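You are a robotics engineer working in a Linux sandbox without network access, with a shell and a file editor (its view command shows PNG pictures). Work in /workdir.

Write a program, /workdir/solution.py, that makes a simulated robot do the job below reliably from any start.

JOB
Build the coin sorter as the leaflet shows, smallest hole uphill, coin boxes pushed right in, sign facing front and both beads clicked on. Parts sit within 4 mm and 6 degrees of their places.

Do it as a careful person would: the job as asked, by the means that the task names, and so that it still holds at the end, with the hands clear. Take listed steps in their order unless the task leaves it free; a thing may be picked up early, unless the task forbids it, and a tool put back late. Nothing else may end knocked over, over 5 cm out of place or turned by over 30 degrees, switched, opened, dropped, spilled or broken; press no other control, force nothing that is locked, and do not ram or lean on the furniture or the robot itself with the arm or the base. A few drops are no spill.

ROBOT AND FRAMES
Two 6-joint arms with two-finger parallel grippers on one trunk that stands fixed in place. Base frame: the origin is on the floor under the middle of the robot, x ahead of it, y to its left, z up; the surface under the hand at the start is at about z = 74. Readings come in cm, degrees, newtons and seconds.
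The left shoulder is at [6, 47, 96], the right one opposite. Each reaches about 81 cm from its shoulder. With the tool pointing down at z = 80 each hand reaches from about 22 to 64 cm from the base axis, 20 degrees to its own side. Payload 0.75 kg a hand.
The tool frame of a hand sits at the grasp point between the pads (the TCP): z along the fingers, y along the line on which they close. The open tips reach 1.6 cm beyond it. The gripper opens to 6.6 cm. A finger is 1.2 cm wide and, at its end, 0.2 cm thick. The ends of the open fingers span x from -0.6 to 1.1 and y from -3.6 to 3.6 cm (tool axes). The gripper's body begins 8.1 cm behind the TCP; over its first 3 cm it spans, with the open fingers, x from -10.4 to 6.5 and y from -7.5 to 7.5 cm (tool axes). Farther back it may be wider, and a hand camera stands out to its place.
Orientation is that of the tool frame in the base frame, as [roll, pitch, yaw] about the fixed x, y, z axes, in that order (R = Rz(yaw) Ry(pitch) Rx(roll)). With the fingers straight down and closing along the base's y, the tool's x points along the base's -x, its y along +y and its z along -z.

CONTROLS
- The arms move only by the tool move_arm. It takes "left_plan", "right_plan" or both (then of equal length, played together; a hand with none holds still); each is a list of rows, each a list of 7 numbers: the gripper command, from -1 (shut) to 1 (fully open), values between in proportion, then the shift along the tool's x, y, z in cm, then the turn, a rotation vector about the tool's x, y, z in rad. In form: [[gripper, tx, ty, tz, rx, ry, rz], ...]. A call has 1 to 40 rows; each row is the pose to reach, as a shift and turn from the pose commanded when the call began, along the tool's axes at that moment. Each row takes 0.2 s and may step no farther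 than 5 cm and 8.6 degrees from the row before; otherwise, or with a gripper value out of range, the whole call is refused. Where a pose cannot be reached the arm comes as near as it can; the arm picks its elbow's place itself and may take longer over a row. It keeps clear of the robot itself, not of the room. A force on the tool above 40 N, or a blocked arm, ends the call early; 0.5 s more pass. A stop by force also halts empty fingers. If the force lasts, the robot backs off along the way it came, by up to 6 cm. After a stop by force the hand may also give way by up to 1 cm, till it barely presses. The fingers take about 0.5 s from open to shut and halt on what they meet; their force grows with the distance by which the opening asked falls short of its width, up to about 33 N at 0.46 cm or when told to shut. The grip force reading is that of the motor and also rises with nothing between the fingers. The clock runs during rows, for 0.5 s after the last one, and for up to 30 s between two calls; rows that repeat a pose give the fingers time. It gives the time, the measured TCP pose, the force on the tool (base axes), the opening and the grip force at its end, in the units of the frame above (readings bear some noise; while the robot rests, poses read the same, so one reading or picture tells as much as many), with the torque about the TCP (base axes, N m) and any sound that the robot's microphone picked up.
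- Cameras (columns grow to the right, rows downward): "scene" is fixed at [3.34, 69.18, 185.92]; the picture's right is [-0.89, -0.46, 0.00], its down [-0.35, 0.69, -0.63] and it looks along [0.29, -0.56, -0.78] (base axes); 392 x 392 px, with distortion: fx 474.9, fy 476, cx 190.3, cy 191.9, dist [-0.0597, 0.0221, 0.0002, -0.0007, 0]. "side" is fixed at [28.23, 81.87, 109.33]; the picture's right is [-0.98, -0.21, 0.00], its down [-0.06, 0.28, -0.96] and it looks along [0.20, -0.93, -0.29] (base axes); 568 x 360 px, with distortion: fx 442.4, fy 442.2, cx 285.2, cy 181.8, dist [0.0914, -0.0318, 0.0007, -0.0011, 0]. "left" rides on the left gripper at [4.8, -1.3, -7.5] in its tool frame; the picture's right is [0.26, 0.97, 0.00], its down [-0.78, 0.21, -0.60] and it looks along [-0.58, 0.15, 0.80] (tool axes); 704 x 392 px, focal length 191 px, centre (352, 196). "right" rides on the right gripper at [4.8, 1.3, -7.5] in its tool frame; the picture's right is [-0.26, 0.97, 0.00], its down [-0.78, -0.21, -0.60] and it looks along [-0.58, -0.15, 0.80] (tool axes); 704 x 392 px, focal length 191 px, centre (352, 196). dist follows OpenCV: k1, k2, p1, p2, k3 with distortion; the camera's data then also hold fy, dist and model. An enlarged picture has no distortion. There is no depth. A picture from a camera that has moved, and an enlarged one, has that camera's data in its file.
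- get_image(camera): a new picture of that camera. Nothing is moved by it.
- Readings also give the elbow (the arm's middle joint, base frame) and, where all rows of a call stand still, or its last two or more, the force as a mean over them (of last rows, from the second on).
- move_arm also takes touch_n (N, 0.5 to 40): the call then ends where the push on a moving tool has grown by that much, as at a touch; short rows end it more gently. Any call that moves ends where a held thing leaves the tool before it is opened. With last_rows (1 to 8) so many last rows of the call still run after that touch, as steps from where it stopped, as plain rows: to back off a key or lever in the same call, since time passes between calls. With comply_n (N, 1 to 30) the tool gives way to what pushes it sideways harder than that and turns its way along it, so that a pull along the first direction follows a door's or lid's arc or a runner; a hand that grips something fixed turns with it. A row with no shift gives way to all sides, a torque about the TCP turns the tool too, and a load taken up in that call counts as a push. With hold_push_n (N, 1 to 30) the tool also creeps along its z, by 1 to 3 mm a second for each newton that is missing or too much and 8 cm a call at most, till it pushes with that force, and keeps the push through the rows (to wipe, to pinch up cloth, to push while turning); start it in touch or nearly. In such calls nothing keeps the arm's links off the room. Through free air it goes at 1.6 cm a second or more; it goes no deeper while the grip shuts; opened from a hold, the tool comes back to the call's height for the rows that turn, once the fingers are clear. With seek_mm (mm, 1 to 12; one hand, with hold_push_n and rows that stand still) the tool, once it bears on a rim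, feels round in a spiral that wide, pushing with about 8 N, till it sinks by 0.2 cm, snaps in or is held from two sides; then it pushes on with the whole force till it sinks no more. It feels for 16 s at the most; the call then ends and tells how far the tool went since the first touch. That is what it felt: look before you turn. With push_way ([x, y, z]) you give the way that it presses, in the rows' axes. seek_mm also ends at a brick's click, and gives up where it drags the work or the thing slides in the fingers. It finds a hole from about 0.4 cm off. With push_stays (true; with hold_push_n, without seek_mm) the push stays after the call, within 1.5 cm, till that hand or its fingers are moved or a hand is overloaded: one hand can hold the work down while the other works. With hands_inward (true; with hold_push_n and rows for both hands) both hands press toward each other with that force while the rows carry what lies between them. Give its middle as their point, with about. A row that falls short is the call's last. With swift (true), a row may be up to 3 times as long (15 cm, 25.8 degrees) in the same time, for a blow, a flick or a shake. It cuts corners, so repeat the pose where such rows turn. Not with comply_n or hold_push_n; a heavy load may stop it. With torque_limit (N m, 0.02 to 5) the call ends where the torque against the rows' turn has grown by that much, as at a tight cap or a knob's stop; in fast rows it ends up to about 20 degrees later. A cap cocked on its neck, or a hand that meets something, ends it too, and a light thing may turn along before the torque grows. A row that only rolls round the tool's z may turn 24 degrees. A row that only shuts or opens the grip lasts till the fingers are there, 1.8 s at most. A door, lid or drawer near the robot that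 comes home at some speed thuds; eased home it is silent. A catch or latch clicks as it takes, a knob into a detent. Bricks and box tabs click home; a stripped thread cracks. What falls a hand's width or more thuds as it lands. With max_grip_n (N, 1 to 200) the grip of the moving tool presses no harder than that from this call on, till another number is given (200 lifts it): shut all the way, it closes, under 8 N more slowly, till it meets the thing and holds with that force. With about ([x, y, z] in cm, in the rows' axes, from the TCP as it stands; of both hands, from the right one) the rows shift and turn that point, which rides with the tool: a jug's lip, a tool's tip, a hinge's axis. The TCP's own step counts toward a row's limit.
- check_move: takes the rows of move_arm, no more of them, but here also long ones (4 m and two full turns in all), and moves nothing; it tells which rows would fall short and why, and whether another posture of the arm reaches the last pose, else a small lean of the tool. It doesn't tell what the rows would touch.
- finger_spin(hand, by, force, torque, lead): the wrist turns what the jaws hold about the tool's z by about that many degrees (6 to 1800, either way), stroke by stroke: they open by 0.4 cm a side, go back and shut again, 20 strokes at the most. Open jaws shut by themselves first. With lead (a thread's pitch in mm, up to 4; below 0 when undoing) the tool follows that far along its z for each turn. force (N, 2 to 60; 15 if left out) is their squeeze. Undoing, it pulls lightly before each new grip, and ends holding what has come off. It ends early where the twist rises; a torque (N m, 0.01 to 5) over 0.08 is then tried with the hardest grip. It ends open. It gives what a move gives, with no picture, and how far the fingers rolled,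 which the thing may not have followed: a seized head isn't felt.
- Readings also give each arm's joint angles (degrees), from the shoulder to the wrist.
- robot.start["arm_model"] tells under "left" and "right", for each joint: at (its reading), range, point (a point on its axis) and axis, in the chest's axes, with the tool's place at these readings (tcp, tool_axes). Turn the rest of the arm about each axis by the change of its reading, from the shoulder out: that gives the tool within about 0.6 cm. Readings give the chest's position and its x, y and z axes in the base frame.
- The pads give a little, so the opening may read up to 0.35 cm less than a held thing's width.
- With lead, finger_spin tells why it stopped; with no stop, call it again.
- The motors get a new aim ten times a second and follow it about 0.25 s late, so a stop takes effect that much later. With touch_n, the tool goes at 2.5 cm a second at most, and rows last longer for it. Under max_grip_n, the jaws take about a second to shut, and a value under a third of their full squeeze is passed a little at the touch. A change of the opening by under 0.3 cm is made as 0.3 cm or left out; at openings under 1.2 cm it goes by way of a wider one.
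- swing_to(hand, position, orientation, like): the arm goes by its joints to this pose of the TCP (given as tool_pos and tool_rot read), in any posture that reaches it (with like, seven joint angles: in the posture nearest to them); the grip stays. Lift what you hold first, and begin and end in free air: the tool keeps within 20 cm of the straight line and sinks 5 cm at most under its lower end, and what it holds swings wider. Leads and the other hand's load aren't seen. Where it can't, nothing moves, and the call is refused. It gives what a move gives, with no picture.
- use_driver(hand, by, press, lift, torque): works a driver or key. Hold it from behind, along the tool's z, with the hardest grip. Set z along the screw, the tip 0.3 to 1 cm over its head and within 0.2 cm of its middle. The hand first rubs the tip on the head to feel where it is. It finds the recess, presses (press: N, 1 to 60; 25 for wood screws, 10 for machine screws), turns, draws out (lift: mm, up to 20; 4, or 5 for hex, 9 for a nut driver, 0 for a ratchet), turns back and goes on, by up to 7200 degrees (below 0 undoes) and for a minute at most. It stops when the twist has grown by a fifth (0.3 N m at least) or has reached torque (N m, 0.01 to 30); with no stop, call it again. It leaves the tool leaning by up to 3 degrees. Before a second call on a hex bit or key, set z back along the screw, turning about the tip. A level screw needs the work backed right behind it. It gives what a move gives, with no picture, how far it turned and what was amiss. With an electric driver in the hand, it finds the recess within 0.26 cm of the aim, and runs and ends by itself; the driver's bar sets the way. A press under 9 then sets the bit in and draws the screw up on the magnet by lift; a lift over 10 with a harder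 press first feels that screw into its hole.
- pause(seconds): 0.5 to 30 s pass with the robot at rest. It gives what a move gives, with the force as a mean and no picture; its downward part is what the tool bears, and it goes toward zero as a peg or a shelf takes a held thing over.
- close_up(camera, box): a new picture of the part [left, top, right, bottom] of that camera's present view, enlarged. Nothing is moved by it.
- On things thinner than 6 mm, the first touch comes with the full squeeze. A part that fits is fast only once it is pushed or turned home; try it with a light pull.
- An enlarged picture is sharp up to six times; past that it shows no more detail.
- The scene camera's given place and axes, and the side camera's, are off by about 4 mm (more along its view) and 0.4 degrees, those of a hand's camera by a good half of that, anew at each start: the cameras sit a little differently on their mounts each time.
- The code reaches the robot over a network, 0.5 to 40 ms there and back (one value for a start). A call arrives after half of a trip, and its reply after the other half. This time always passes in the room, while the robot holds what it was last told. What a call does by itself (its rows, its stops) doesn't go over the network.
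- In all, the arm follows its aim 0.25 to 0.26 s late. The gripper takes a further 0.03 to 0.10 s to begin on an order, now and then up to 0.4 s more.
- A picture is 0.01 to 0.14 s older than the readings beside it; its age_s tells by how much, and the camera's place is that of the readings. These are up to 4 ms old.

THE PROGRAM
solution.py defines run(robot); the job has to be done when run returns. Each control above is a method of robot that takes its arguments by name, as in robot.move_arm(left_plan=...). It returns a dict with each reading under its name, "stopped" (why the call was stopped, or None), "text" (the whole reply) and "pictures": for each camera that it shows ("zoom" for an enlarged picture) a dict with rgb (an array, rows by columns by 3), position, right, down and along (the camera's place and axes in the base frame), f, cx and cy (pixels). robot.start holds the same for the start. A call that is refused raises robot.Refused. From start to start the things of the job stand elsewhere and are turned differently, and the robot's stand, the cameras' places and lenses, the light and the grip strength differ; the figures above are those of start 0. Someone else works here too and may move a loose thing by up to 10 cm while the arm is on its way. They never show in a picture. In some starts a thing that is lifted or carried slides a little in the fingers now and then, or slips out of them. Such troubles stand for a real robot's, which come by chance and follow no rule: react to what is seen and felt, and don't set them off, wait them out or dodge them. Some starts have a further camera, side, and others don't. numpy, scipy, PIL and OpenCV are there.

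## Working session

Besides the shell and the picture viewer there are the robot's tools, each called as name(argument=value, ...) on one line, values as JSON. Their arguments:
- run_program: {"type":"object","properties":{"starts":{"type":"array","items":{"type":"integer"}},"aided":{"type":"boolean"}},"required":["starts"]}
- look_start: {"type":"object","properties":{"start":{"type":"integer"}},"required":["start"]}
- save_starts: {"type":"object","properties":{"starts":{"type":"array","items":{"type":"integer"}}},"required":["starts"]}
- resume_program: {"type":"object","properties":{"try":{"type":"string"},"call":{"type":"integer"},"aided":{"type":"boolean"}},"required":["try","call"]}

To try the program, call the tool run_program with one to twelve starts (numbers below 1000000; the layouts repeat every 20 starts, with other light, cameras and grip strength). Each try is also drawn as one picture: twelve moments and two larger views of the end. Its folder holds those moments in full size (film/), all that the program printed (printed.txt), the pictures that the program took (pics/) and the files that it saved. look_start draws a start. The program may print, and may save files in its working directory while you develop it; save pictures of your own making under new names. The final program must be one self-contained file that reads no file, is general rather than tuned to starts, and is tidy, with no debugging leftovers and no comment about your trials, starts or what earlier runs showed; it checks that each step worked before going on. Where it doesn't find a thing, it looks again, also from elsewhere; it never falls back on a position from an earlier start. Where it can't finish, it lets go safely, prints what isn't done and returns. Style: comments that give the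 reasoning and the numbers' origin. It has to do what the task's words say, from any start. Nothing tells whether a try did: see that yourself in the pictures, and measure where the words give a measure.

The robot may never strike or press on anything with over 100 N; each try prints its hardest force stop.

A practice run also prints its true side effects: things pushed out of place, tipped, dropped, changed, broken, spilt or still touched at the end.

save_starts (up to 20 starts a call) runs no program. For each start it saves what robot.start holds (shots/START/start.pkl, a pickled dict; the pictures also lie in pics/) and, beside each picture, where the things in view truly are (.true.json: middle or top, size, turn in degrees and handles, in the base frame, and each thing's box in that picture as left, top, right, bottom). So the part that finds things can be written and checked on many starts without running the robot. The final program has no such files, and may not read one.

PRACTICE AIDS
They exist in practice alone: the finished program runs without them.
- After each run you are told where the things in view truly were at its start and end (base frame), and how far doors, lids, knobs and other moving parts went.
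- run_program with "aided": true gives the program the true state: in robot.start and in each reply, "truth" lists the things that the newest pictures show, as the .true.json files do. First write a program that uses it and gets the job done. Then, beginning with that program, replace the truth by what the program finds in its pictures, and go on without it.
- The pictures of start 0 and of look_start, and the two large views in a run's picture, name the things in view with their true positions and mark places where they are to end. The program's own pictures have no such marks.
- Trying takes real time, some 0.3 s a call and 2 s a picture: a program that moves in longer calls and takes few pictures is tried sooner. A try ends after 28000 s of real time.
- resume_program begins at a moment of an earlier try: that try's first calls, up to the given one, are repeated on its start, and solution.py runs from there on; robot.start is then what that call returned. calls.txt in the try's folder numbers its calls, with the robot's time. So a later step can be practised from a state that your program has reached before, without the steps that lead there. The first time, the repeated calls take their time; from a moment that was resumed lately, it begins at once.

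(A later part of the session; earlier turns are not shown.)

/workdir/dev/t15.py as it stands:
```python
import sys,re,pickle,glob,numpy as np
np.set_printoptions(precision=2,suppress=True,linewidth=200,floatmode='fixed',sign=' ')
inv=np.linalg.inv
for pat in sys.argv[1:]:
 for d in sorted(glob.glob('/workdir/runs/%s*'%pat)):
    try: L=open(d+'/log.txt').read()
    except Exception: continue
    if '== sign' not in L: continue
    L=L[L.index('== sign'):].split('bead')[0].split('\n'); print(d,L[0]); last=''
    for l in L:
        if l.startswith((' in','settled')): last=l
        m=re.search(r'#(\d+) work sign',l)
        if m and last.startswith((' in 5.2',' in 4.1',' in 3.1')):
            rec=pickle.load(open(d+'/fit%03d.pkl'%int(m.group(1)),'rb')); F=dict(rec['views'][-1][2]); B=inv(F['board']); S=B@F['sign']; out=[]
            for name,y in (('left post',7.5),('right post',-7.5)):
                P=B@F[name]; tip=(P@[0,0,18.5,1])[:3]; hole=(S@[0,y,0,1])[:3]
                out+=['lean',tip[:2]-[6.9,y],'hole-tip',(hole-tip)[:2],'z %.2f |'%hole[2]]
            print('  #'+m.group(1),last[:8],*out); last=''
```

```bash
cd /workdir; cat exp/hooks.py exp/e5.py dev/lib.py dev/ov.py; python3 dev/t15.py 028 030 | head -80
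```

```text
import pickle,time,os
np.set_printoptions(precision=2,suppress=True,linewidth=200)
import builtins
LOG=open('log.txt','w',buffering=1)
def print(*a):
    builtins.print(*a,file=LOG)
    if not(isinstance(a[0],str) and a[0][:2] in('  ','--')) and 'DBG' not in a[-1:].__repr__(): builtins.print(*a)
def overlay(view,drawn,counted,text=''):
    view.render(drawn); im=view.rgb.copy()
    for fr in counted:
        e=view.edge_points(fr,6)
        if not len(e.points): continue
        px=view.pixel_of(apply(fr.world(),e.points)); pl,q=view.edge_candidates(e,3)
        hit=np.max(q*np.exp(-.5*((pl-np.sum(px*e.normal,1)[:,None])/1.2)**2),1)
        for p,h in zip(px,hit): cv2.circle(im,tuple(np.rint(p*16).astype(int)),14,(0,255,0) if h>.3 else (255,0,255),-1,cv2.LINE_AA,4)
    im=im[::-1,::-1].copy(); cv2.putText(im,text,(4,16),0,.55,(0,0,0),3); cv2.putText(im,text,(4,16),0,.55,(255,255,0)); return im
COUNT=[0]; PICKEY={}
def tw(t): return np.array2string(np.array(t)*[1,1,1,1/DEG,1/DEG,1/DEG],precision=2,suppress_small=True,max_line_width=200).replace('  ',' ')
def _report(self,what,fit):
    d=fit.departure().reshape(-1,6)
    print('  #%d %s %.2f/%d'%(COUNT[0],what,*fit.agreement()),*['%s%s'%(f.name[:7],tw(t)) for f,t in zip(fit.free,d) if not(what.startswith(('work','check','inspect')) and isinstance(f,Part) and f.name not in what or f.name=='stand-in')],*['%s %.2f/%d'%(f.name,*fit.agreement([f])) for f in dict.fromkeys(k[1] for k in fit.support) if isinstance(f,Part) and (f in fit.free and not (what.startswith(('work','check')) and f.name not in what) or f.parent in fit.free and f.parent.name=='pads')])
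    for k,s in enumerate(fit.sights): cv2.imwrite('o%03d_%d.jpg'%(COUNT[0],k),overlay(*s,'#%d %s %.2f'%(COUNT[0],what,fit.agreement()[0]))[...,::-1],[1,85])
    if not what.startswith('bearing'): pickle.dump(dict(what=what,views=[(PICKEY.get(id(v.rgb)),v.camera.world(),[(f.name,f.world()) for f in d],[f.name for f in c]) for v,d,c in fit.sights]),open('fit%03d.pkl'%COUNT[0],'wb'))
    COUNT[0]+=1
Scene.report=_report
def dbg(*a): builtins.print(*a,file=LOG)
class Counting:
    def __init__(s,robot,n=0): s.__dict__.update(r=robot,n=n,start=robot.start,Refused=robot.Refused,last=None)
    def __getattr__(s,name):
        f=getattr(s.r,name)
        def call(**k):
            s.__dict__['n']+=1; rep=f(**k); s.__dict__['last']=rep if 'clock' in rep else s.last
            for pic in rep.get('pictures',{}).values(): PICKEY[id(pic['rgb'])]=int(pic['rgb'][::7,::7].astype(int).sum())
            if 'heard' in rep['text'] or 'sound' in rep['text'] or 'click' in rep['text'] or rep.get('stopped'): print('   TEXT',s.n,[l for l in rep['text'].split('\n') if not l.startswith(('left','right','chest','clock','stops'))])
            return rep
        return call
def state_of(S):
    fr=S.things()+[f for a in S.arms for f in (a.hand,a.pads,a.camera)]
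    return dict(frames=[(fr.index(f.parent) if f.parent else None,f.local.tolist()) for f in fr],
      arms=[dict(sightings=[[x.tolist() for x in s] for s in a.sightings],weights=a.weights.tolist(),aim=a.aim.tolist(),aim_q=a.aim_q.tolist(),trail=a.trail.tolist(),heading=a.heading.tolist(),grip=a.grip,held=S.parts.index(a.held) if a.held else None) for a in S.arms],n=S.left.robot.n,count=COUNT[0],spots=[(fr.index(p.spot.support),p.spot.local.tolist(),p.spot.engage,p.spot.way,p.spot.aside) for p in S.parts],)
def checkpoint(S):
    import json; n=S.left.robot.n; json.dump(state_of(S),open('state%04d.json'%n,'w')); print('-- checkpoint',n,'clock %.0f cpu %.0f'%(S.left.robot.last['clock'],time.process_time()))
def restore(cls,robot):
    st=STATE; R=Counting(robot,st['n']); now=robot.start
    first=dict(START0); first['pictures']={k:dict(v,rgb=np.zeros((392,704,3),'u1')) for k,v in first['pictures'].items()}; R.__dict__['start']=first
    S=cls(R); fr=S.things()+[f for a in S.arms for f in (a.hand,a.pads,a.camera)]
    for f,(p,l) in zip(fr,st['frames']): f.parent=None if p is None else fr[p]; f.local=np.array(l)
    for a,d in zip(S.arms,st['arms']):
        a.sightings=[tuple(np.array(x) for x in s) for s in d['sightings']]; a.grip=d['grip']; a.held=None if d['held'] is None else S.parts[d['held']]
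        for k in ('weights','aim','aim_q','trail','heading'): setattr(a,k,np.array(d[k]))
        a.read(now)
    for p,(i,l,e,w,*a) in zip(S.parts,st['spots']): p.spot=Spot(fr[i],np.array(l),e,w,*a); p.done=same_place(p.spot,p.home)
    COUNT[0]=st['count']; R.__dict__['last']=now; return S
def begin(cls,robot):
    if 'STATE' in globals(): return restore(cls,robot),True
    import json
    keep={k:v for k,v in robot.start.items() if k not in('pictures','text','truth')}
    keep['pictures']={k:{a:b for a,b in v.items() if a!='rgb'} for k,v in robot.start['pictures'].items() if k in('left','right')}
    json.dump(keep,open('start.json','w'),default=lambda x:np.asarray(x).tolist())
    return cls(Counting(robot)),False
def run(robot):
    S,resumed=begin(Worker,robot)
    try:
        try:
            if not resumed:
                S.survey(); checkpoint(S); S.lay_board(); checkpoint(S)
            S.assemble()
        except Trouble as e: print('TROUBLE',e)
        S.finish()
    except Exception:
        import traceback; t=traceback.format_exc(); dbg(t); print('TROUBLE crash',t.strip().split('\n')[-1])
import json,glob,sys,time,pickle
for _f in sorted(glob.glob('/workdir/src/[1-8]*.py')): exec(compile(open(_f).read(),_f,'exec'))
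np.set_printoptions(precision=3,suppress=True,linewidth=170)
def load(f):
    d=json.load(open(f[:-4]+'.json')); rgb=cv2.imread(f)[...,::-1].copy()
    R=np.array([d['right'],d['down'],d['along']]).T; u,_,v=np.linalg.svd(R)
    V=View(rgb,d['f'],d['cx'],d['cy'],Frame('cam',None,pose(d['position'],u@v))); V.name=f.split('/')[-1]; V.T0=V.camera.local.copy(); return V
def V_(run,n): return load(sorted(glob.glob('/workdir/runs/%03d*/pics/%03d_*.png'%(run,n)))[0])
def show(ims,out='pics/a.png',cols=2):
    h=max(i.shape[0] for i in ims); w=max(i.shape[1] for i in ims)
    W=np.zeros((h*((len(ims)+cols-1)//cols),w*cols,3),np.uint8)
    for k,i in enumerate(ims): W[h*(k//cols):h*(k//cols)+i.shape[0],w*(k%cols):w*(k%cols)+i.shape[1]]=i
    cv2.imwrite('/workdir/'+out,W[...,::-1])
def overlay(view,drawn,counted=None,s=1.5,rot=True,text=''):
    view.render(drawn); im=cv2.resize(view.rgb,None,fx=s,fy=s,interpolation=cv2.INTER_CUBIC)
    for fr in (drawn if counted is None else counted):
        e=view.edge_points(fr)
        if not len(e.points): continue
        px=view.pixel_of(apply(fr.world(),e.points)); pl,q=view.edge_candidates(e,3)
        hit=np.max(q*np.exp(-.5*((pl-np.sum(px*e.normal,1)[:,None])/1.2)**2),1)
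        for p,h in zip(px,hit):
            cv2.circle(im,tuple(np.rint(((p+.5)*s-.5)*16).astype(int)),16,(0,255,0) if h>.3 else (255,0,255),-1,cv2.LINE_AA,4)
    if rot and view.width==704: im=im[::-1,::-1].copy()
    cv2.putText(im,getattr(view,'name','')+' '+text,(4,14),0,.5,(255,255,0))
    return im
def rectify(view,T,ur,vr,s=50,grid=1):
    U,V=np.meshgrid(np.arange(ur[0],ur[1],1/s),np.arange(vr[1],vr[0],-1/s))
    q=view.pixel_of(apply(T,np.stack([U,V,0*U],-1))).astype('f4')
    im=cv2.remap(view.rgb,q[...,0],q[...,1],cv2.INTER_CUBIC); ov=im.copy()
    for u in range(int(np.ceil(ur[0])),int(ur[1])+1,grid):
        x=int(round((u-ur[0])*s)); cv2.line(ov,(x,0),(x,9999),(0,255,255),1); cv2.putText(im,str(u),(x+2,12),0,.4,(255,255,255))
    for v in range(int(np.ceil(vr[0])),int(vr[1])+1,grid):
        y=int(round((vr[1]-v)*s)); cv2.line(ov,(0,y),(9999,y),(0,255,255),1); cv2.putText(im,str(v),(2,y-2),0,.4,(255,255,255))
    return cv2.addWeighted(im,.75,ov,.25,0)
def pnp(view,pts,px,rot=True):
    """seed the camera from clicked pixels (in the rotated picture)"""
    from scipy.optimize import least_squares
    px=np.array(px,float); px=[703,391]-px if rot else px; T0=view.camera.local.copy()
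    def r(x):
        view.camera.local=T0@from_twist(x); return np.r_[(view.pixel_of(pts)-px).ravel(),x/slack(2,5)]
    r(least_squares(r,np.zeros(6)).x)
def bundle(views,build,P,free,rounds=((8,4),(5,2.5),(4,1.5),(3,1),(3,.8)),cam=slack(2,5),verbose=True):
    """build(P)->list of frames (world poses); fits cameras and the parameters in free {name:sigma}"""
    P0=dict(P); names=list(free); Tp=[v.camera.local.copy() for v in views]
    for reach,width in rounds:
        frames=build(P); groups=[]
        for iv,v in enumerate(views):
            v.render(frames+getattr(v,'extra',[]))
            for k,fr in enumerate(frames):
                e=v.edge_points(fr,3.0)
                if len(e.points): groups.append((iv,k,e,*v.edge_candidates(e,reach)))
        for it in range(3):
            def pts(frs,k,e):
                sh=frs[k].shape; en=sh.points[sh.edge_ends[e.index]]
                return apply(frs[k].world(),en[:,0]+e.along[:,None]*(en[:,1]-en[:,0]))
            frs=build(P); alt=[build({**P,n:P[n]+1e-3}) for n in names]
            N=6*len(views)+len(names); st=np.r_[np.tile(1/cam**2,len(views)),[1/free[n]**2 for n in names]]
            dep=np.r_[np.concatenate([to_twist(inv(T)@v.camera.local) for T,v in zip(Tp,views)]),[P[n]-P0[n] for n in names]]
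            H=np.diag(st); g=-st*dep
            for iv,k,e,pl,q in groups:
                v=views[iv]; w=pts(frs,k,e); a=np.sum(v.pixel_of(w)*e.normal,1); J=np.zeros((len(a),N))
                for j in range(6):
                    d=np.zeros(6); d[j]=1e-4
                    J[:,6*iv+j]=(np.sum(v.project(apply(inv(v.camera.world()@from_twist(d)),w))*e.normal,1)-a)/1e-4
                for j in range(len(names)): J[:,6*len(views)+j]=(np.sum(v.pixel_of(pts(alt[j],k,e))*e.normal,1)-a)/1e-3
                gaps=pl-a[:,None]; b=q*np.exp(-.5*(gaps/width)**2); sh=b/(b.sum(1,keepdims=True)+.15); wt=e.weight/(4*width**2)
                H+=J.T@(J*(wt*sh.sum(1))[:,None]); g+=J.T@(wt*np.sum(sh*gaps,1))
            C=inv(H); x=C@g
            for iv,v in enumerate(views): v.camera.local=v.camera.local@from_twist(x[6*iv:6*iv+6])
            for j,n in enumerate(names): P[n]+=x[6*len(views)+j]
    if verbose: print(' '.join('%s=%.3f(%.3f)'%(n,P[n],np.sqrt(C[6*len(views)+j,6*len(views)+j])) for j,n in enumerate(names)))
    return build(P)
def dbg(*a): print(*a)
def tw(t): return np.array2string(np.array(t)*[1,1,1,1/DEG,1/DEG,1/DEG],precision=2,suppress_small=True,max_line_width=200).replace('  ',' ')
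_KEYS={}
def pic_by_key(d,key):
    if d not in _KEYS:
        kf=d+'/keys.json'
        try: _KEYS[d]=json.load(open(kf))
        except Exception:
            _KEYS[d]={str(int(cv2.imread(f)[::7,::7].astype(int).sum())):f for f in glob.glob(d+'/pics/*.png')}; json.dump(_KEYS[d],open(kf,'w'))
    return _KEYS[d][str(key)]
def load_fit(run,n):
    """views of a saved fit, each with .drawn/.counted frames in world poses (frames shared by name)"""
    d=sorted(glob.glob('/workdir/runs/%s*'%run))[0]; rec=pickle.load(open(d+'/fit%03d.pkl'%n,'rb'))
    L,R,B=Frame('left tray',shape=left_tray_shape()),Frame('right tray',shape=right_tray_shape()),Frame('board',shape=board_shape())
    shapes={f.name:f.shape for f in [L,R,B]+kit(L,R,B)}; shapes.update({'left hand':hand_shape(-1.3),'right hand':hand_shape(1.3),'link':plain_block((-3.5,3.5),(-3.5,3.5),(-3,33))})
    fs=[finger_shape(-1),finger_shape(1)]; F={}; views=[]
    for key,cam,drawn,counted in rec['views']:
        v=load(pic_by_key(d,key)); v.read=v.camera.local.copy(); v.camera.local=cam; v.drawn=[]; k=0
        for name,T in drawn:
            if name=='finger': v.drawn.append(Frame(name,None,T,fs[k%2])); k+=1
            elif name=='link': v.drawn.append(Frame(name,None,T,shapes[name]))
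            else: v.drawn.append(F.setdefault(name,Frame(name,None,T,shapes[name])))
        v.counted=[F[c] for c in counted if c in F]; views.append(v)
    return rec['what'],views,F
import sys,glob,cv2,numpy as np
# ov.py cols scale pattern...   (pattern: RUN_START:n,n or a-b)
cols,sc=int(sys.argv[1]),float(sys.argv[2]); fs=[]
for a in sys.argv[3:]:
    run,sel=a.split(':'); r,_,st=run.partition('_')
    for d in sorted(glob.glob('/workdir/runs/%03d_start%s'%(int(r),st or '*'))):
        for t in sel.split(','):
            if t[0]=='f': fs+=sorted(glob.glob(d+'/film/*'))[int(t[1:]):][:1]; continue
            if t[0]=='p': fs+=glob.glob(d+'/pics/%03d_*.png'%int(t[1:])); continue
            lo,_,hi=t.partition('-')
            for n in range(int(lo),int(hi or lo)+1): fs+=sorted(glob.glob(d+'/o%03d_*.jpg'%n))
ims=[cv2.imread(f) for f in fs]; ims=[cv2.resize(i[::-1,::-1] if '/pics/' in f and i.shape[1]==704 else i,None,fx=sc*392/i.shape[0],fy=sc*392/i.shape[0],interpolation=cv2.INTER_AREA if sc<1 else cv2.INTER_CUBIC) for i,f in zip(ims,fs)]
h,w=max(i.shape[0] for i in ims),max(i.shape[1] for i in ims); W=np.zeros((h*((len(ims)+cols-1)//cols),w*cols,3),'u1')
for k,i in enumerate(ims): W[h*(k//cols):h*(k//cols)+i.shape[0],w*(k%cols):w*(k%cols)+i.shape[1]]=i
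cv2.imwrite('/workdir/pics/a.png',W); print(len(ims))
/workdir/runs/028_start4 == sign right lean 50 [ 0.  -2.   2.8] to [ 6.9   0.   13.78]
  #413  in 5.22 lean [ 0.07  0.03] hole-tip [-0.10 -0.03] z 18.82 | lean [-0.15 -0.08] hole-tip [-0.06  0.08] z 18.87 |
  #415  in 3.13 lean [ 0.07  0.03] hole-tip [ 0.01 -0.00] z 16.94 | lean [-0.13 -0.06] hole-tip [-0.02  0.09] z 16.98 |
/workdir/runs/028_start5 == sign right lean 50 [ 0.  -2.   2.8] to [ 6.9   0.   13.78]
  #396  in 5.22 lean [ 0.04  0.00] hole-tip [-0.15 -0.02] z 18.86 | lean [ 0.41  0.07] hole-tip [-0.06 -0.08] z 18.87 |
  #398  in 4.18 lean [ 0.02 -0.01] hole-tip [ 0.09  0.01] z 19.75 | lean [ 0.44  0.07] hole-tip [ 0.02 -0.07] z 19.91 |
  #400  in 5.22 lean [ 0.02 -0.02] hole-tip [-0.01 -0.00] z 19.00 | lean [ 0.43  0.09] hole-tip [ 0.03 -0.10] z 19.02 |
  #402  in 4.18 lean [ 0.23  0.12] hole-tip [ 0.41 -0.34] z 19.76 | lean [ 0.49  0.12] hole-tip [ 0.28 -0.33] z 20.15 |
  #404  in 5.22 lean [ 0.26  0.11] hole-tip [ 0.22 -0.09] z 18.93 | lean [ 0.47  0.14] hole-tip [ 0.21 -0.12] z 18.97 |
  #406  in 4.18 lean [ 0.24  0.14] hole-tip [ 0.14 -0.16] z 19.98 | lean [ 0.44  0.13] hole-tip [ 0.15 -0.16] z 20.00 |
  #408  in 5.22 lean [ 0.27  0.24] hole-tip [-0.31  0.08] z 19.49 | lean [ 0.35  0.14] hole-tip [-0.11  0.18] z 19.26 |
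  #412  in 5.22 lean [ 0.11  0.10] hole-tip [ 0.15  0.23] z 19.45 | lean [ 0.23  0.14] hole-tip [ 0.19  0.18] z 19.30 |
  #416  in 5.22 lean [ 0.04 -0.05] hole-tip [-0.06 -0.00] z 19.07 | lean [ 0.15  0.11] hole-tip [-0.04 -0.16] z 19.04 |
  #419  in 4.18 lean [ 0.04 -0.05] hole-tip [ 0.05 -0.02] z 19.58 | lean [ 0.09  0.02] hole-tip [ 0.16 -0.08] z 20.24 |
  #421  in 5.22 lean [ 0.07  0.06] hole-tip [ 0.31  0.19] z 19.56 | lean [ 0.07  0.01] hole-tip [ 0.19  0.25] z 19.18 |
  #425  in 5.22 lean [ 0.05 -0.01] hole-tip [-0.25 -0.11] z 18.93 | lean [ 0.01 -0.02] hole-tip [-0.22 -0.10] z 18.84 |
  #427  in 4.18 lean [ 0.05 -0.02] hole-tip [ 0.05 -0.06] z 20.12 | lean [ 0.08 -0.04] hole-tip [ 0.01 -0.03] z 20.24 |
  #429  in 5.22 lean [ 0.06 -0.03] hole-tip [ 0.15 -0.15] z 18.82 | lean [ 0.07 -0.03] hole-tip [ 0.11 -0.15] z 18.81 |
  #431  in 4.18 lean [ 0.07 -0.02] hole-tip [ 0.10 -0.02] z 20.03 | lean [ 0.09 -0.05] hole-tip [ 0.07  0.01] z 19.99 |
  #433  in 5.22 lean [ 0.02 -0.04] hole-tip [-0.23  0.17] z 19.09 | lean [ 0.07 -0.04] hole-tip [-0.21  0.17] z 19.04 |
  #437  in 4.18 lean [ 0.06 -0.02] hole-tip [-0.25 -0.09] z 21.39 | lean [ 0.04  0.00] hole-tip [-0.20 -0.11] z 21.38 |
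  #441  in 5.22 lean [ 0.06 -0.03] hole-tip [-0.05  0.02] z 18.98 | lean [ 0.06 -0.02] hole-tip [-0.04  0.01] z 19.00 |
  #443  in 3.13 lean [ 0.09 -0.08] hole-tip [ 0.05 -0.09] z 17.00 | lean [ 0.06 -0.03] hole-tip [ 0.02 -0.14] z 17.08 |
/workdir/runs/028_start7 == sign right lean 50 [ 0.  -2.   2.8] to [ 6.9   0.   13.78]
  #376  in 5.22 lean [ 0.04  0.06] hole-tip [ 0.10  0.01] z 18.92 | lean [ 0.10  0.05] hole-tip [ 0.12  0.02] z 18.92 |
  #378  in 3.13 lean [ 0.02  0.04] hole-tip [-0.03  0.01] z 16.89 | lean [ 0.08  0.04] hole-tip [-0.02  0.01] z 16.86 |
/workdir/runs/028_start9 == sign right lean 45 [ 0.  -2.   2.8] to [ 6.9   0.   13.78]
  #438  in 5.22 lean [ 0.10  0.08] hole-tip [ 0.02  0.05] z 19.33 | lean [ 0.08  0.03] hole-tip [-0.02  0.09] z 19.25 |
  #441  in 4.18 lean [ 0.07 -0.08] hole-tip [ 0.10  0.08] z 19.92 | lean [ 0.14  0.11] hole-tip [-0.07 -0.11] z 19.65 |
  #443  in 5.22 lean [ 0.07 -0.02] hole-tip [-0.04  0.17] z 19.29 | lean [ 0.11  0.11] hole-tip [ 0.04  0.04] z 19.17 |
  #446  in 4.18 lean [ 0.05 -0.07] hole-tip [ 0.08  0.02] z 20.05 | lean [ 0.10  0.12] hole-tip [ 0.04 -0.16] z 19.82 |
  #448  in 5.22 lean [ 0.07 -0.06] hole-tip [ 0.10  0.19] z 19.26 | lean [ 0.07  0.10] hole-tip [ 0.19  0.03] z 19.19 |
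  #451  in 4.18 lean [ 0.04 -0.07] hole-tip [ 0.13  0.08] z 20.20 | lean [ 0.11  0.15] hole-tip [-0.01 -0.14] z 19.89 |
  #453  in 5.22 lean [ 0.05 -0.12] hole-tip [-0.23  0.32] z 19.43 | lean [ 0.21  0.27] hole-tip [-0.25 -0.07] z 19.45 |
  #457  in 5.22 lean [ 0.06 -0.12] hole-tip [-0.02  0.42] z 19.29 | lean [ 0.24  0.23] hole-tip [-0.07  0.07] z 19.42 |
  #461  in 5.22 lean [ 0.06 -0.04] hole-tip [ 0.08  0.06] z 19.24 | lean [ 0.01  0.09] hole-tip [ 0.32 -0.06] z 19.18 |
  #463  in 4.18 lean [ 0.08 -0.05] hole-tip [-0.08 -0.09] z 19.72 | lean [ 0.01  0.02] hole-tip [-0.10 -0.16] z 19.75 |
  #465  in 5.22 lean [ 0.09 -0.08] hole-tip [ 0.21  0.35] z 19.33 | lean [ 0.02  0.08] hole-tip [ 0.21  0.19] z 19.40 |
  #470  in 5.22 lean [ 0.15 -0.01] hole-tip [-0.30 -0.01] z 19.25 | lean [ 0.02  0.05] hole-tip [-0.22 -0.08] z 19.40 |
  #472  in 4.18 lean [ 0.19 -0.02] hole-tip [-0.22 -0.12] z 19.44 | lean [-0.03  0.01] hole-tip [-0.00 -0.14] z 19.97 |
  #474  in 5.22 lean [ 0.14 -0.03] hole-tip [ 0.33 -0.07] z 18.95 | lean [-0.02 -0.01] hole-tip [ 0.23 -0.09] z 18.97 |
  #476  in 4.18 lean [ 0.10 -0.06] hole-tip [ 0.12 -0.12] z 19.89 | lean [-0.01 -0.02] hole-tip [ 0.08 -0.15] z 20.30 |
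  #479  in 5.22 lean [ 0.14 -0.08] hole-tip [-0.16  0.31] z 19.35 | lean [ 0.12  0.07] hole-tip [-0.25  0.16] z 19.46 |
  #487  in 5.22 lean [ 0.16  0.02] hole-tip [-0.05  0.12] z 19.33 | lean [-0.10  0.14] hole-tip [ 0.01  0.01] z 19.16 |
  #490  in 4.18 lean [ 0.12 -0.12] hole-tip [ 0.06  0.17] z 20.22 | lean [-0.05  0.18] hole-tip [-0.11 -0.12] z 19.82 |
  #492  in 5.22 lean [ 0.13 -0.05] hole-tip [-0.09  0.30] z 19.33 | lean [-0.08  0.23] hole-tip [ 0.02  0.02] z 19.12 |
  #495  in 4.18 lean [ 0.12 -0.14] hole-tip [ 0.10  0.10] z 20.23 | lean [-0.01  0.24] hole-tip [-0.01 -0.28] z 19.98 |
  #497  in 5.22 lean [ 0.14 -0.06] hole-tip [ 0.14  0.25] z 19.29 | lean [-0.02  0.23] hole-tip [ 0.21 -0.04] z 19.22 |
  #500  in 4.18 lean [ 0.11 -0.15] hole-tip [ 0.13  0.26] z 20.12 | lean [ 0.07  0.24] hole-tip [-0.02 -0.12] z 19.85 |
  #502  in 5.22 lean [ 0.13 -0.15] hole-tip [-0.28  0.30] z 19.31 | lean [ 0.04  0.26] hole-tip [-0.15 -0.11] z 19.42 |
  #506  in 5.22 lean [ 0.09 -0.15] hole-tip [ 0.06  0.40] z 19.48 | lean [ 0.00  0.14] hole-tip [-0.03  0.11] z 19.41 |
  #510  in 5.22 lean [ 0.11 -0.16] hole-tip [-0.04  0.09] z 19.47 | lean [-0.02  0.12] hole-tip [-0.01 -0.18] z 19.41 |
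  #514  in 5.22 lean [ 0.11 -0.17] hole-tip [ 0.18  0.40] z 19.31 | lean [-0.02  0.13] hole-tip [ 0.16  0.10] z 19.39 |
  #518  in 5.22 lean [ 0.12 -0.18] hole-tip [-0.03  0.24] z 19.58 | lean [ 0.02  0.14] hole-tip [-0.18 -0.08] z 19.39 |
  #522  in 5.22 lean [ 0.09 -0.16] hole-tip [ 0.27 -0.06] z 18.99 | lean [-0.07  0.06] hole-tip [ 0.25 -0.28] z 18.97 |
  #524  in 4.18 lean [ 0.13 -0.15] hole-tip [ 0.18  0.06] z 20.08 | lean [-0.09  0.07] hole-tip [ 0.09 -0.15] z 20.09 |
  #526  in 5.22 lean [ 0.14 -0.18] hole-tip [-0.21  0.49] z 19.48 | lean [-0.03  0.15] hole-tip [-0.31  0.17] z 19.39 |
  #534  in 5.22 lean [ 0.14 -0.17] hole-tip [ 0.06  0.22] z 19.43 | lean [-0.05  0.12] hole-tip [-0.05 -0.07] z 19.36 |
  #538  in 5.22 lean [ 0.17 -0.19] hole-tip [ 0.09  0.36] z 19.25 | lean [ 0.02  0.14] hole-tip [-0.01  0.03] z 19.35 |
  #541  in 4.18 lean [ 0.12 -0.18] hole-tip [ 0.04  0.01] z 19.54 | lean [-0.10  0.10] hole-tip [ 0.18 -0.26] z 19.95 |
  #543  in 5.22 lean [ 0.14 -0.17] hole-tip [ 0.25  0.25] z 19.32 | lean [-0.11  0.16] hole-tip [ 0.27 -0.07] z 19.33 |
  #545  in 4.18 lean [ 0.13 -0.17] hole-tip [-0.10  0.06] z 19.60 | lean [-0.11  0.11] hole-tip [-0.07 -0.21] z 20.11 |
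  #547  in 5.22 lean [ 0.14 -0.18] hole-tip [-0.06  0.30] z 19.23 | lean [-0.04  0.20] hole-tip [-0.21 -0.07] z 19.36 |
  #549  in 4.18 lean [ 0.15 -0.17] hole-tip [-0.03 -0.06] z 19.29 | lean [-0.10  0.11] hole-tip [ 0.08 -0.34] z 19.79 |
  #551  in 5.22 lean [ 0.15 -0.19] hole-tip [-0.01  0.42] z 19.38 | lean [-0.07  0.17] hole-tip [-0.07  0.07] z 19.34 |
  #555  in 5.22 lean [ 0.16 -0.18] hole-tip [ 0.19  0.06] z 19.16 | lean [-0.10  0.14] hole-tip [ 0.11 -0.25] z 19.30 |
  #557  in 4.18 lean [ 0.15 -0.15] hole-tip [-0.08 -0.04] z 19.60 | lean [-0.12  0.12] hole-tip [-0.08 -0.30] z 20.08 |
  #560  in 5.22 lean [ 0.32  0.01] hole-tip [ 0.15  0.23] z 19.20 | lean [-0.13  0.09] hole-tip [ 0.30  0.15] z 19.34 |
  #562  in 4.18 lean [ 0.18 -0.15] hole-tip [ 0.10 -0.01] z 19.41 | lean [-0.10  0.10] hole-tip [-0.11 -0.25] z 20.03 |
  #565  in 5.22 lean [ 0.25 -0.16] hole-tip [-0.11  0.09] z 19.21 | lean [-0.06  0.15] hole-tip [-0.14 -0.22] z 19.34 |
  #567  in 4.18 lean [ 0.18 -0.21] hole-tip [-0.04  0.02] z 19.47 | lean [-0.08  0.13] hole-tip [-0.04 -0.31] z 19.93 |
  #569  in 5.22 lean [ 0.16 -0.14] hole-tip [ 0.40 -0.08] z 18.79 | lean [-0.11  0.12] hole-tip [ 0.25 -0.34] z 18.76 |
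  #571  in 4.18 lean [ 0.19 -0.17] hole-tip [-0.13  0.12] z 20.07 | lean [-0.10  0.12] hole-tip [-0.09 -0.17] z 20.11 |
  #573  in 5.22 lean [ 0.20 -0.19] hole-tip [-0.15  0.38] z 19.45 | lean [-0.05  0.13] hole-tip [-0.24  0.06] z 19.36 |
  #582  in 5.22 lean [ 0.22 -0.19] hole-tip [ 0.04  0.31] z 19.50 | lean [-0.04  0.16] hole-tip [-0.05 -0.04] z 19.41 |
  #586  in 5.22 lean [ 0.21 -0.21] hole-tip [ 0.03  0.34] z 19.50 | lean [-0.02  0.23] hole-tip [-0.09 -0.09] z 19.39 |
  #590  in 5.22 lean [ 0.22 -0.21] hole-tip [ 0.41  0.23] z 19.26 | lean [ 0.04  0.18] hole-tip [ 0.18 -0.15] z 19.37 |
  #592  in 4.18 lean [ 0.22 -0.18] hole-tip [-0.15  0.12] z 19.84 | lean [-0.10  0.12] hole-tip [ 0.08 -0.18] z 20.24 |
  #594  in 5.22 lean [ 0.22 -0.20] hole-tip [-0.05  0.29] z 19.49 | lean [-0.02  0.20] hole-tip [-0.24 -0.10] z 19.42 |
  #598  in 5.22 lean [ 0.23 -0.20] hole-tip [ 0.08  0.47] z 19.46 | lean [-0.12  0.20] hole-tip [ 0.03  0.08] z 19.40 |Exception ignored on flushing sys.stdout:
BrokenPipeError: [Errno 32] Broken pipe
```

```bash
cd /workdir; python3 dev/t15.py 030 029 033 034 2>/dev/null | cut -c1-150 | head -90; python3 dev/s.py 030
```

```text
/workdir/runs/030_start10 == sign right lean 50 [ 0.  -2.   2.8] to [ 6.9   0.   13.78]
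  #481  in 5.22 lean [ 0.12 -0.08] hole-tip [-0.10  0.15] z 18.96 | lean [-0.25 -0.16] hole-tip [-0.16  0.23] z 19.06 |
  #484  in 3.13 lean [ 0.05 -0.07] hole-tip [ 0.06 -0.10] z 16.54 | lean [-0.18 -0.01] hole-tip [-0.00 -0.16] z 16.43 |
/workdir/runs/030_start12 == sign right lean 50 [ 0.  -2.   2.8] to [ 6.9   0.   13.78]
  #500  in 5.22 lean [-0.00  0.05] hole-tip [ 0.05  0.16] z 18.75 | lean [-0.23  0.28] hole-tip [-0.09 -0.06] z 18.87 |
  #503  in 4.18 lean [-0.02  0.13] hole-tip [ 0.04  0.16] z 18.69 | lean [-0.24  0.31] hole-tip [ 0.03 -0.01] z 18.18 |
  #512  in 5.22 lean [-0.01  0.05] hole-tip [ 0.15  0.33] z 19.68 | lean [-0.31  0.28] hole-tip [-0.05  0.11] z 19.69 |
  #518  in 5.22 lean [ 0.06 -0.02] hole-tip [ 0.23  0.12] z 18.79 | lean [-0.29  0.36] hole-tip [ 0.32 -0.25] z 18.73 |
  #521  in 4.18 lean [ 0.19  0.02] hole-tip [ 0.15  0.70] z 18.74 | lean [-0.32  0.52] hole-tip [ 0.05  0.21] z 18.74 |
  #529  in 5.22 lean [ 0.04  0.01] hole-tip [-0.19  0.23] z 18.96 | lean [-0.44  0.26] hole-tip [-0.24 -0.01] z 19.06 |
  #533  in 4.18 lean [-0.01  0.19] hole-tip [-0.14  0.19] z 18.73 | lean [-0.42  0.46] hole-tip [-0.22 -0.07] z 18.71 |
  #540  in 5.22 lean [ 0.00  0.17] hole-tip [ 0.05  0.42] z 19.50 | lean [-0.34  0.52] hole-tip [ 0.09  0.10] z 18.71 |
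  #544  in 4.18 lean [ 0.22  0.38] hole-tip [ 0.06  0.44] z 19.50 | lean [-0.12  0.60] hole-tip [-0.13  0.25] z 18.70 |
  #551  in 5.22 lean [ 0.00 -0.01] hole-tip [-0.17  0.18] z 18.95 | lean [-0.04  0.21] hole-tip [-0.13 -0.03] z 18.94 |
  #555  in 4.18 lean [ 0.20  0.05] hole-tip [-0.17  0.15] z 18.73 | lean [-0.01  0.26] hole-tip [ 0.02 -0.02] z 17.66 |
  #559  in 3.13 lean [ 0.50  0.15] hole-tip [-0.09  0.08] z 18.86 | lean [ 0.10  0.24] hole-tip [ 0.03  0.08] z 17.30 |
  #565  in 5.22 lean [ 0.36  0.03] hole-tip [ 0.21  0.22] z 18.86 | lean [ 0.22  0.15] hole-tip [ 0.20  0.09] z 18.95 |
  #568  in 4.18 lean [ 0.29  0.12] hole-tip [ 0.24  0.21] z 18.84 | lean [ 0.17  0.10] hole-tip [ 0.27  0.24] z 18.74 |
  #576  in 5.22 lean [ 0.23  0.23] hole-tip [-0.19 -0.10] z 18.92 | lean [ 0.15  0.05] hole-tip [-0.12  0.08] z 18.79 |
  #579  in 3.13 lean [ 0.13 -0.05] hole-tip [ 0.07 -0.13] z 16.98 | lean [ 0.02 -0.07] hole-tip [-0.07 -0.11] z 17.19 |
  #608  in 5.22 lean [ 0.14 -0.60] hole-tip [ 0.26  0.07] z 19.64 | lean [ 0.10 -0.65] hole-tip [ 0.13  0.12] z 19.54 |
  #617  in 5.22 lean [ 0.19 -0.44] hole-tip [-0.01  0.03] z 19.56 | lean [ 0.09 -0.60] hole-tip [ 0.10  0.19] z 19.30 |
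  #624  in 5.22 lean [ 0.23 -0.44] hole-tip [ 0.28  0.10] z 19.62 | lean [ 0.12 -0.63] hole-tip [ 0.31  0.30] z 19.48 |
  #630  in 5.22 lean [ 0.20 -0.45] hole-tip [-0.21 -0.05] z 19.54 | lean [ 0.12 -0.57] hole-tip [-0.13  0.07] z 19.32 |
  #638  in 5.22 lean [ 0.20 -0.67] hole-tip [-0.01  0.57] z 19.41 | lean [ 0.15 -0.64] hole-tip [ 0.02  0.54] z 19.57 |
  #645  in 5.22 lean [-0.14 -0.43] hole-tip [ 0.10 -0.29] z 19.39 | lean [ 0.25 -0.62] hole-tip [-0.02 -0.10] z 19.34 |
  #652  in 5.22 lean [ 0.22 -0.20] hole-tip [ 0.15  0.40] z 19.62 | lean [ 0.12 -0.60] hole-tip [ 0.36  0.82] z 19.01 |
  #656  in 4.18 lean [ 0.40 -0.34] hole-tip [ 0.20  0.01] z 19.59 | lean [-0.03 -0.58] hole-tip [ 0.16  0.27] z 18.85 |
  #663  in 5.22 lean [ 0.18 -0.51] hole-tip [ 0.13  0.11] z 19.60 | lean [ 0.08 -0.24] hole-tip [ 0.11 -0.17] z 19.60 |
  #669  in 5.22 lean [ 0.12 -0.44] hole-tip [ 0.39  0.05] z 19.69 | lean [ 0.07 -0.10] hole-tip [ 0.35 -0.28] z 19.64 |
  #675  in 5.22 lean [ 0.17 -0.48] hole-tip [-0.41  0.66] z 19.70 | lean [ 0.02 -0.22] hole-tip [-0.28  0.40] z 19.54 |
  #686  in 5.22 lean [ 0.02  0.03] hole-tip [ 0.04 -0.18] z 18.86 | lean [ 0.01 -0.07] hole-tip [-0.02 -0.08] z 18.86 |
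  #690  in 4.18 lean [ 0.05  0.12] hole-tip [ 0.21 -0.19] z 18.84 | lean [ 0.11  0.15] hole-tip [ 0.00 -0.22] z 18.81 |
  #697  in 5.22 lean [ 0.07  0.38] hole-tip [ 0.08 -0.11] z 18.97 | lean [ 0.12  0.29] hole-tip [ 0.04 -0.03] z 18.95 |
  #700  in 3.13 lean [ 0.02  0.08] hole-tip [-0.11  0.08] z 16.40 | lean [ 0.08  0.07] hole-tip [-0.13  0.09] z 16.46 |
/workdir/runs/030_start3 == sign right lean 50 [ 0.  -2.   2.8] to [ 6.9   0.   13.78]
  #406  in 5.22 lean [ 0.10  0.18] hole-tip [-0.17  0.25] z 18.75 | lean [-0.22  0.19] hole-tip [-0.23  0.25] z 18.78 |
  #410  in 4.18 lean [ 0.18  0.28] hole-tip [-0.14  0.23] z 18.71 | lean [-0.07  0.29] hole-tip [-0.20  0.22] z 18.71 |
  #416  in 5.22 lean [ 0.06  0.13] hole-tip [ 0.04  0.15] z 18.89 | lean [ 0.11  0.26] hole-tip [ 0.08  0.02] z 18.77 |
  #419  in 4.18 lean [ 0.13  0.03] hole-tip [-0.02  0.16] z 18.75 | lean [ 0.13 -0.05] hole-tip [-0.12  0.24] z 18.79 |
  #425  in 5.22 lean [ 0.16 -0.07] hole-tip [ 0.21 -0.01] z 18.93 | lean [ 0.12 -0.13] hole-tip [ 0.21  0.05] z 18.98 |
  #429  in 4.18 lean [ 0.28  0.25] hole-tip [ 0.22 -0.03] z 18.68 | lean [ 0.14  0.29] hole-tip [ 0.27 -0.07] z 18.68 |
  #438  in 5.22 lean [ 0.05 -0.01] hole-tip [-0.10 -0.01] z 19.22 | lean [ 0.12  0.11] hole-tip [-0.08 -0.13] z 19.15 |
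  #441  in 4.18 lean [ 0.13  0.28] hole-tip [-0.18  0.04] z 18.69 | lean [ 0.07  0.28] hole-tip [-0.20  0.04] z 18.69 |
  #447  in 5.22 lean [ 0.10 -0.06] hole-tip [ 0.19  0.09] z 18.89 | lean [ 0.09 -0.07] hole-tip [ 0.16  0.10] z 18.85 |
  #450  in 4.18 lean [-0.00  0.30] hole-tip [ 0.19  0.02] z 18.65 | lean [ 0.06  0.35] hole-tip [ 0.15 -0.01] z 17.94 |
  #455  in 3.13 lean [ 0.29  0.43] hole-tip [ 0.06  0.09] z 18.30 | lean [ 0.24  0.44] hole-tip [-0.00  0.12] z 17.35 |
  #461  in 5.22 lean [ 0.39  0.23] hole-tip [ 0.03 -0.04] z 18.96 | lean [ 0.33  0.26] hole-tip [-0.02 -0.06] z 18.91 |
  #464  in 3.13 lean [ 0.33  0.26] hole-tip [ 0.00 -0.08] z 16.73 | lean [ 0.34  0.30] hole-tip [ 0.03 -0.12] z 16.57 |
/workdir/runs/030_start6 == sign right lean 50 [ 0.  -4.5  2.8] to [ 6.9   0.   13.78]
  #392  in 5.22 lean [ 0.23  0.04] hole-tip [ 0.08  0.05] z 18.91 | lean [ 0.28  0.10] hole-tip [ 0.08 -0.01] z 18.95 |
  #396  in 3.13 lean [ 0.17  0.03] hole-tip [ 0.04  0.01] z 16.91 | lean [ 0.11  0.08] hole-tip [ 0.11 -0.05] z 16.87 |
/workdir/runs/029_start9 == sign right lean 45 [ 0.  -2.   2.8] to [ 6.9   0.   13.78]
  #441  in 5.22 lean [ 0.02 -0.04] hole-tip [-0.12  0.11] z 18.85 | lean [ 0.05 -0.14] hole-tip [-0.15  0.21] z 18.93 |
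  #444  in 3.13 lean [-0.04 -0.04] hole-tip [ 0.08 -0.11] z 16.64 | lean [ 0.06 -0.01] hole-tip [ 0.11 -0.14] z 16.58 |
  #455  in 5.22 lean [ 0.02 -0.12] hole-tip [ 0.01  0.05] z 18.76 | lean [-0.03 -0.21] hole-tip [-0.00  0.14] z 18.78 |
  #458  in 3.13 lean [-0.12 -0.09] hole-tip [ 0.02 -0.14] z 16.52 | lean [-0.06 -0.04] hole-tip [-0.00 -0.19] z 16.41 |
030_start1 [740 clock 1328 cpu 205] rib4Lx2 rib3Lx2 rib2Lx2 bluboxR[!!the blue box is not where it was.] bluboxR[!!the blue box is not where it was.] bluboxR[!!the blue box is not where it was.] bluboxR[!!the blue box is not where it was.] bluboxR[!!the blue box is not where it was.] bluboxR[!!the blue box is not where it was., !!the blue box could not be brought to its place, Not done: blue box, yellow box, red box,]
030_start10 [1363 clock 2432 cpu 348] stowalRx3 rib4Rx4 rib3Rx2 rib2Lx4[slide#150(0.6,0.0,-1), slide#162(-0.7,-0.4,1), slide#166(0.7,0.4,-0)] froraiR[slide#226(0.2,0.7,2)] lefposRx5 lefbeaR[The coin sorter is built.]
030_start12 [2013 clock 3316 cpu 574] stowalRx4 rib5Lx2[slide#54(-0.2,-0.5,-1)] rib5Rx2 rib4Lx3 rib2L[slide#161(0.4,-0.4,-0)] lefposRx4 rigposRx6 sigRx8[slide#558(0.2,-0.2,-6), dbt#588, !!the sign does not sit right.] sigRx12[slide#601(-0.3,0.4,-0), !!the sign does not go in., slide#679(0.3,-0.5,0)] rigbeaRx6[2065 [stopped in row 4 (right hand): the force on the tool passed its limit at 40 N , !!the right arm was stopped: stopped in row 4 (right hand): the force on the tool passed its l, slide#726(-0.4,-0.6,7), slide#727(-0.1,-0.1,-14), 2108 [stopped in row 3 (right hand): the force on the tool passed its limit at 40 N , !!the right arm was stopped: stopped in row 3 (right hand): the force on the tool passed its l, 2148 [stopped in row 2 (right hand): the force on the tool passed its limit at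 40 N , !!the right arm was stopped: stopped in row 2 (right hand): the force on the tool passed its l, 2182 [stopped in row 3 (right hand): the force on the tool passed its limit at 40 N , !!the right arm was stopped: stopped in row 3 (right hand): the force on the tool passed its l, 2218 [stopped in row 2 (right hand): the force on the tool passed its limit at 40 N , !!the right arm was stopped: stopped in row 2 (right hand): the force on the tool passed its l, 2254 [stopped in row 3 (right hand): the force on the tool passed its limit at 40 N , !!the right arm was stopped: stopped in row 3 (right hand): the force on the tool passed its l, !!the right bead could not be brought to its place, dbt#774, Not done: right bead, left bead.]
030_start14 [] start[!!the right tray was not found, Not done: stop wall, rib 5, rib 4, rib 3]
030_start15 [677 clock 1212 cpu 184] rib2Lx2 bluboxR[!!the blue box is not where it was.] bluboxR[!!the blue box is not where it was.] bluboxR[!!the blue box is not where it was.] bluboxR[!!the blue box is not where it was.] bluboxR[!!the blue box is not where it was.] bluboxR[!!the blue box is not where it was., !!the blue box could not be brought to its place, Not done: blue box, yellow box, red box,]
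030_start3 [1346 clock 2256 cpu 427] rib1L[slide#134(0.5,0.2,-2)] redboxL[slide#337(-0.0,0.1,3)] rigposRx4 sigRx6[slide#453(0.1,-0.1,-4)] rigbeaL[dbt#490, slide#493(-0.2,0.1,-22), dbt#495] lefbeaLx7[1390 [stopped in row 4 (left hand): the force on the tool passed its limit at 40 N (, !!the left arm was stopped: stopped in row 4 (left hand): the force on the tool passed its lim, slide#529(-0.3,-0.5,1), 1423 [stopped in row 4 (left hand): the force on the tool passed its limit at 40 N (, !!the left arm was stopped: stopped in row 4 (left hand): the force on the tool passed its lim, slide#538(0.2,0.0,6), 1470 [stopped in row 3 (left hand): the force on the tool passed its limit at 40 N (, !!the left arm was stopped: stopped in row 3 (left hand): the force on the tool passed its lim, 1503 [stopped in row 4 (left hand): the force on the tool passed its limit at 40 N (, !!the left arm was stopped: stopped in row 4 (left hand): the force on the tool passed its lim, 1536 [stopped in row 1 (left hand): the force on the tool passed its limit at 40 N (, !!the left arm was stopped: stopped in row 1 (left hand): the force on the tool passed its lim, 1568 [stopped in row 3 (left hand): the force on the tool passed its limit at 41 N (, !!the left arm was stopped: stopped in row 3 (left hand): the force on the tool passed its lim, !!the left bead could not be brought to its place, Not done: left bead.]
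030_start6 [1162 clock 2050 cpu 317] stowalRx2 rib1Lx2 rigbeaRx3 lefbeaL[The coin sorter is built.]
030_start8 [677 clock 1165 cpu 178] rib4L[slide#62(-0.3,0.4,2)] rib2L[slide#122(0.2,-0.5,-1)] bluboxR[!!the blue box is not where it was.] bluboxR[!!the blue box is not where it was.] bluboxR[!!the blue box is not where it was.] bluboxR[!!the blue box is not where it was.] bluboxR[!!the blue box is not where it was.] bluboxR[!!the blue box is not where it was., !!the blue box could not be brought to its place, Not done: blue box, yellow box, red box,]
```

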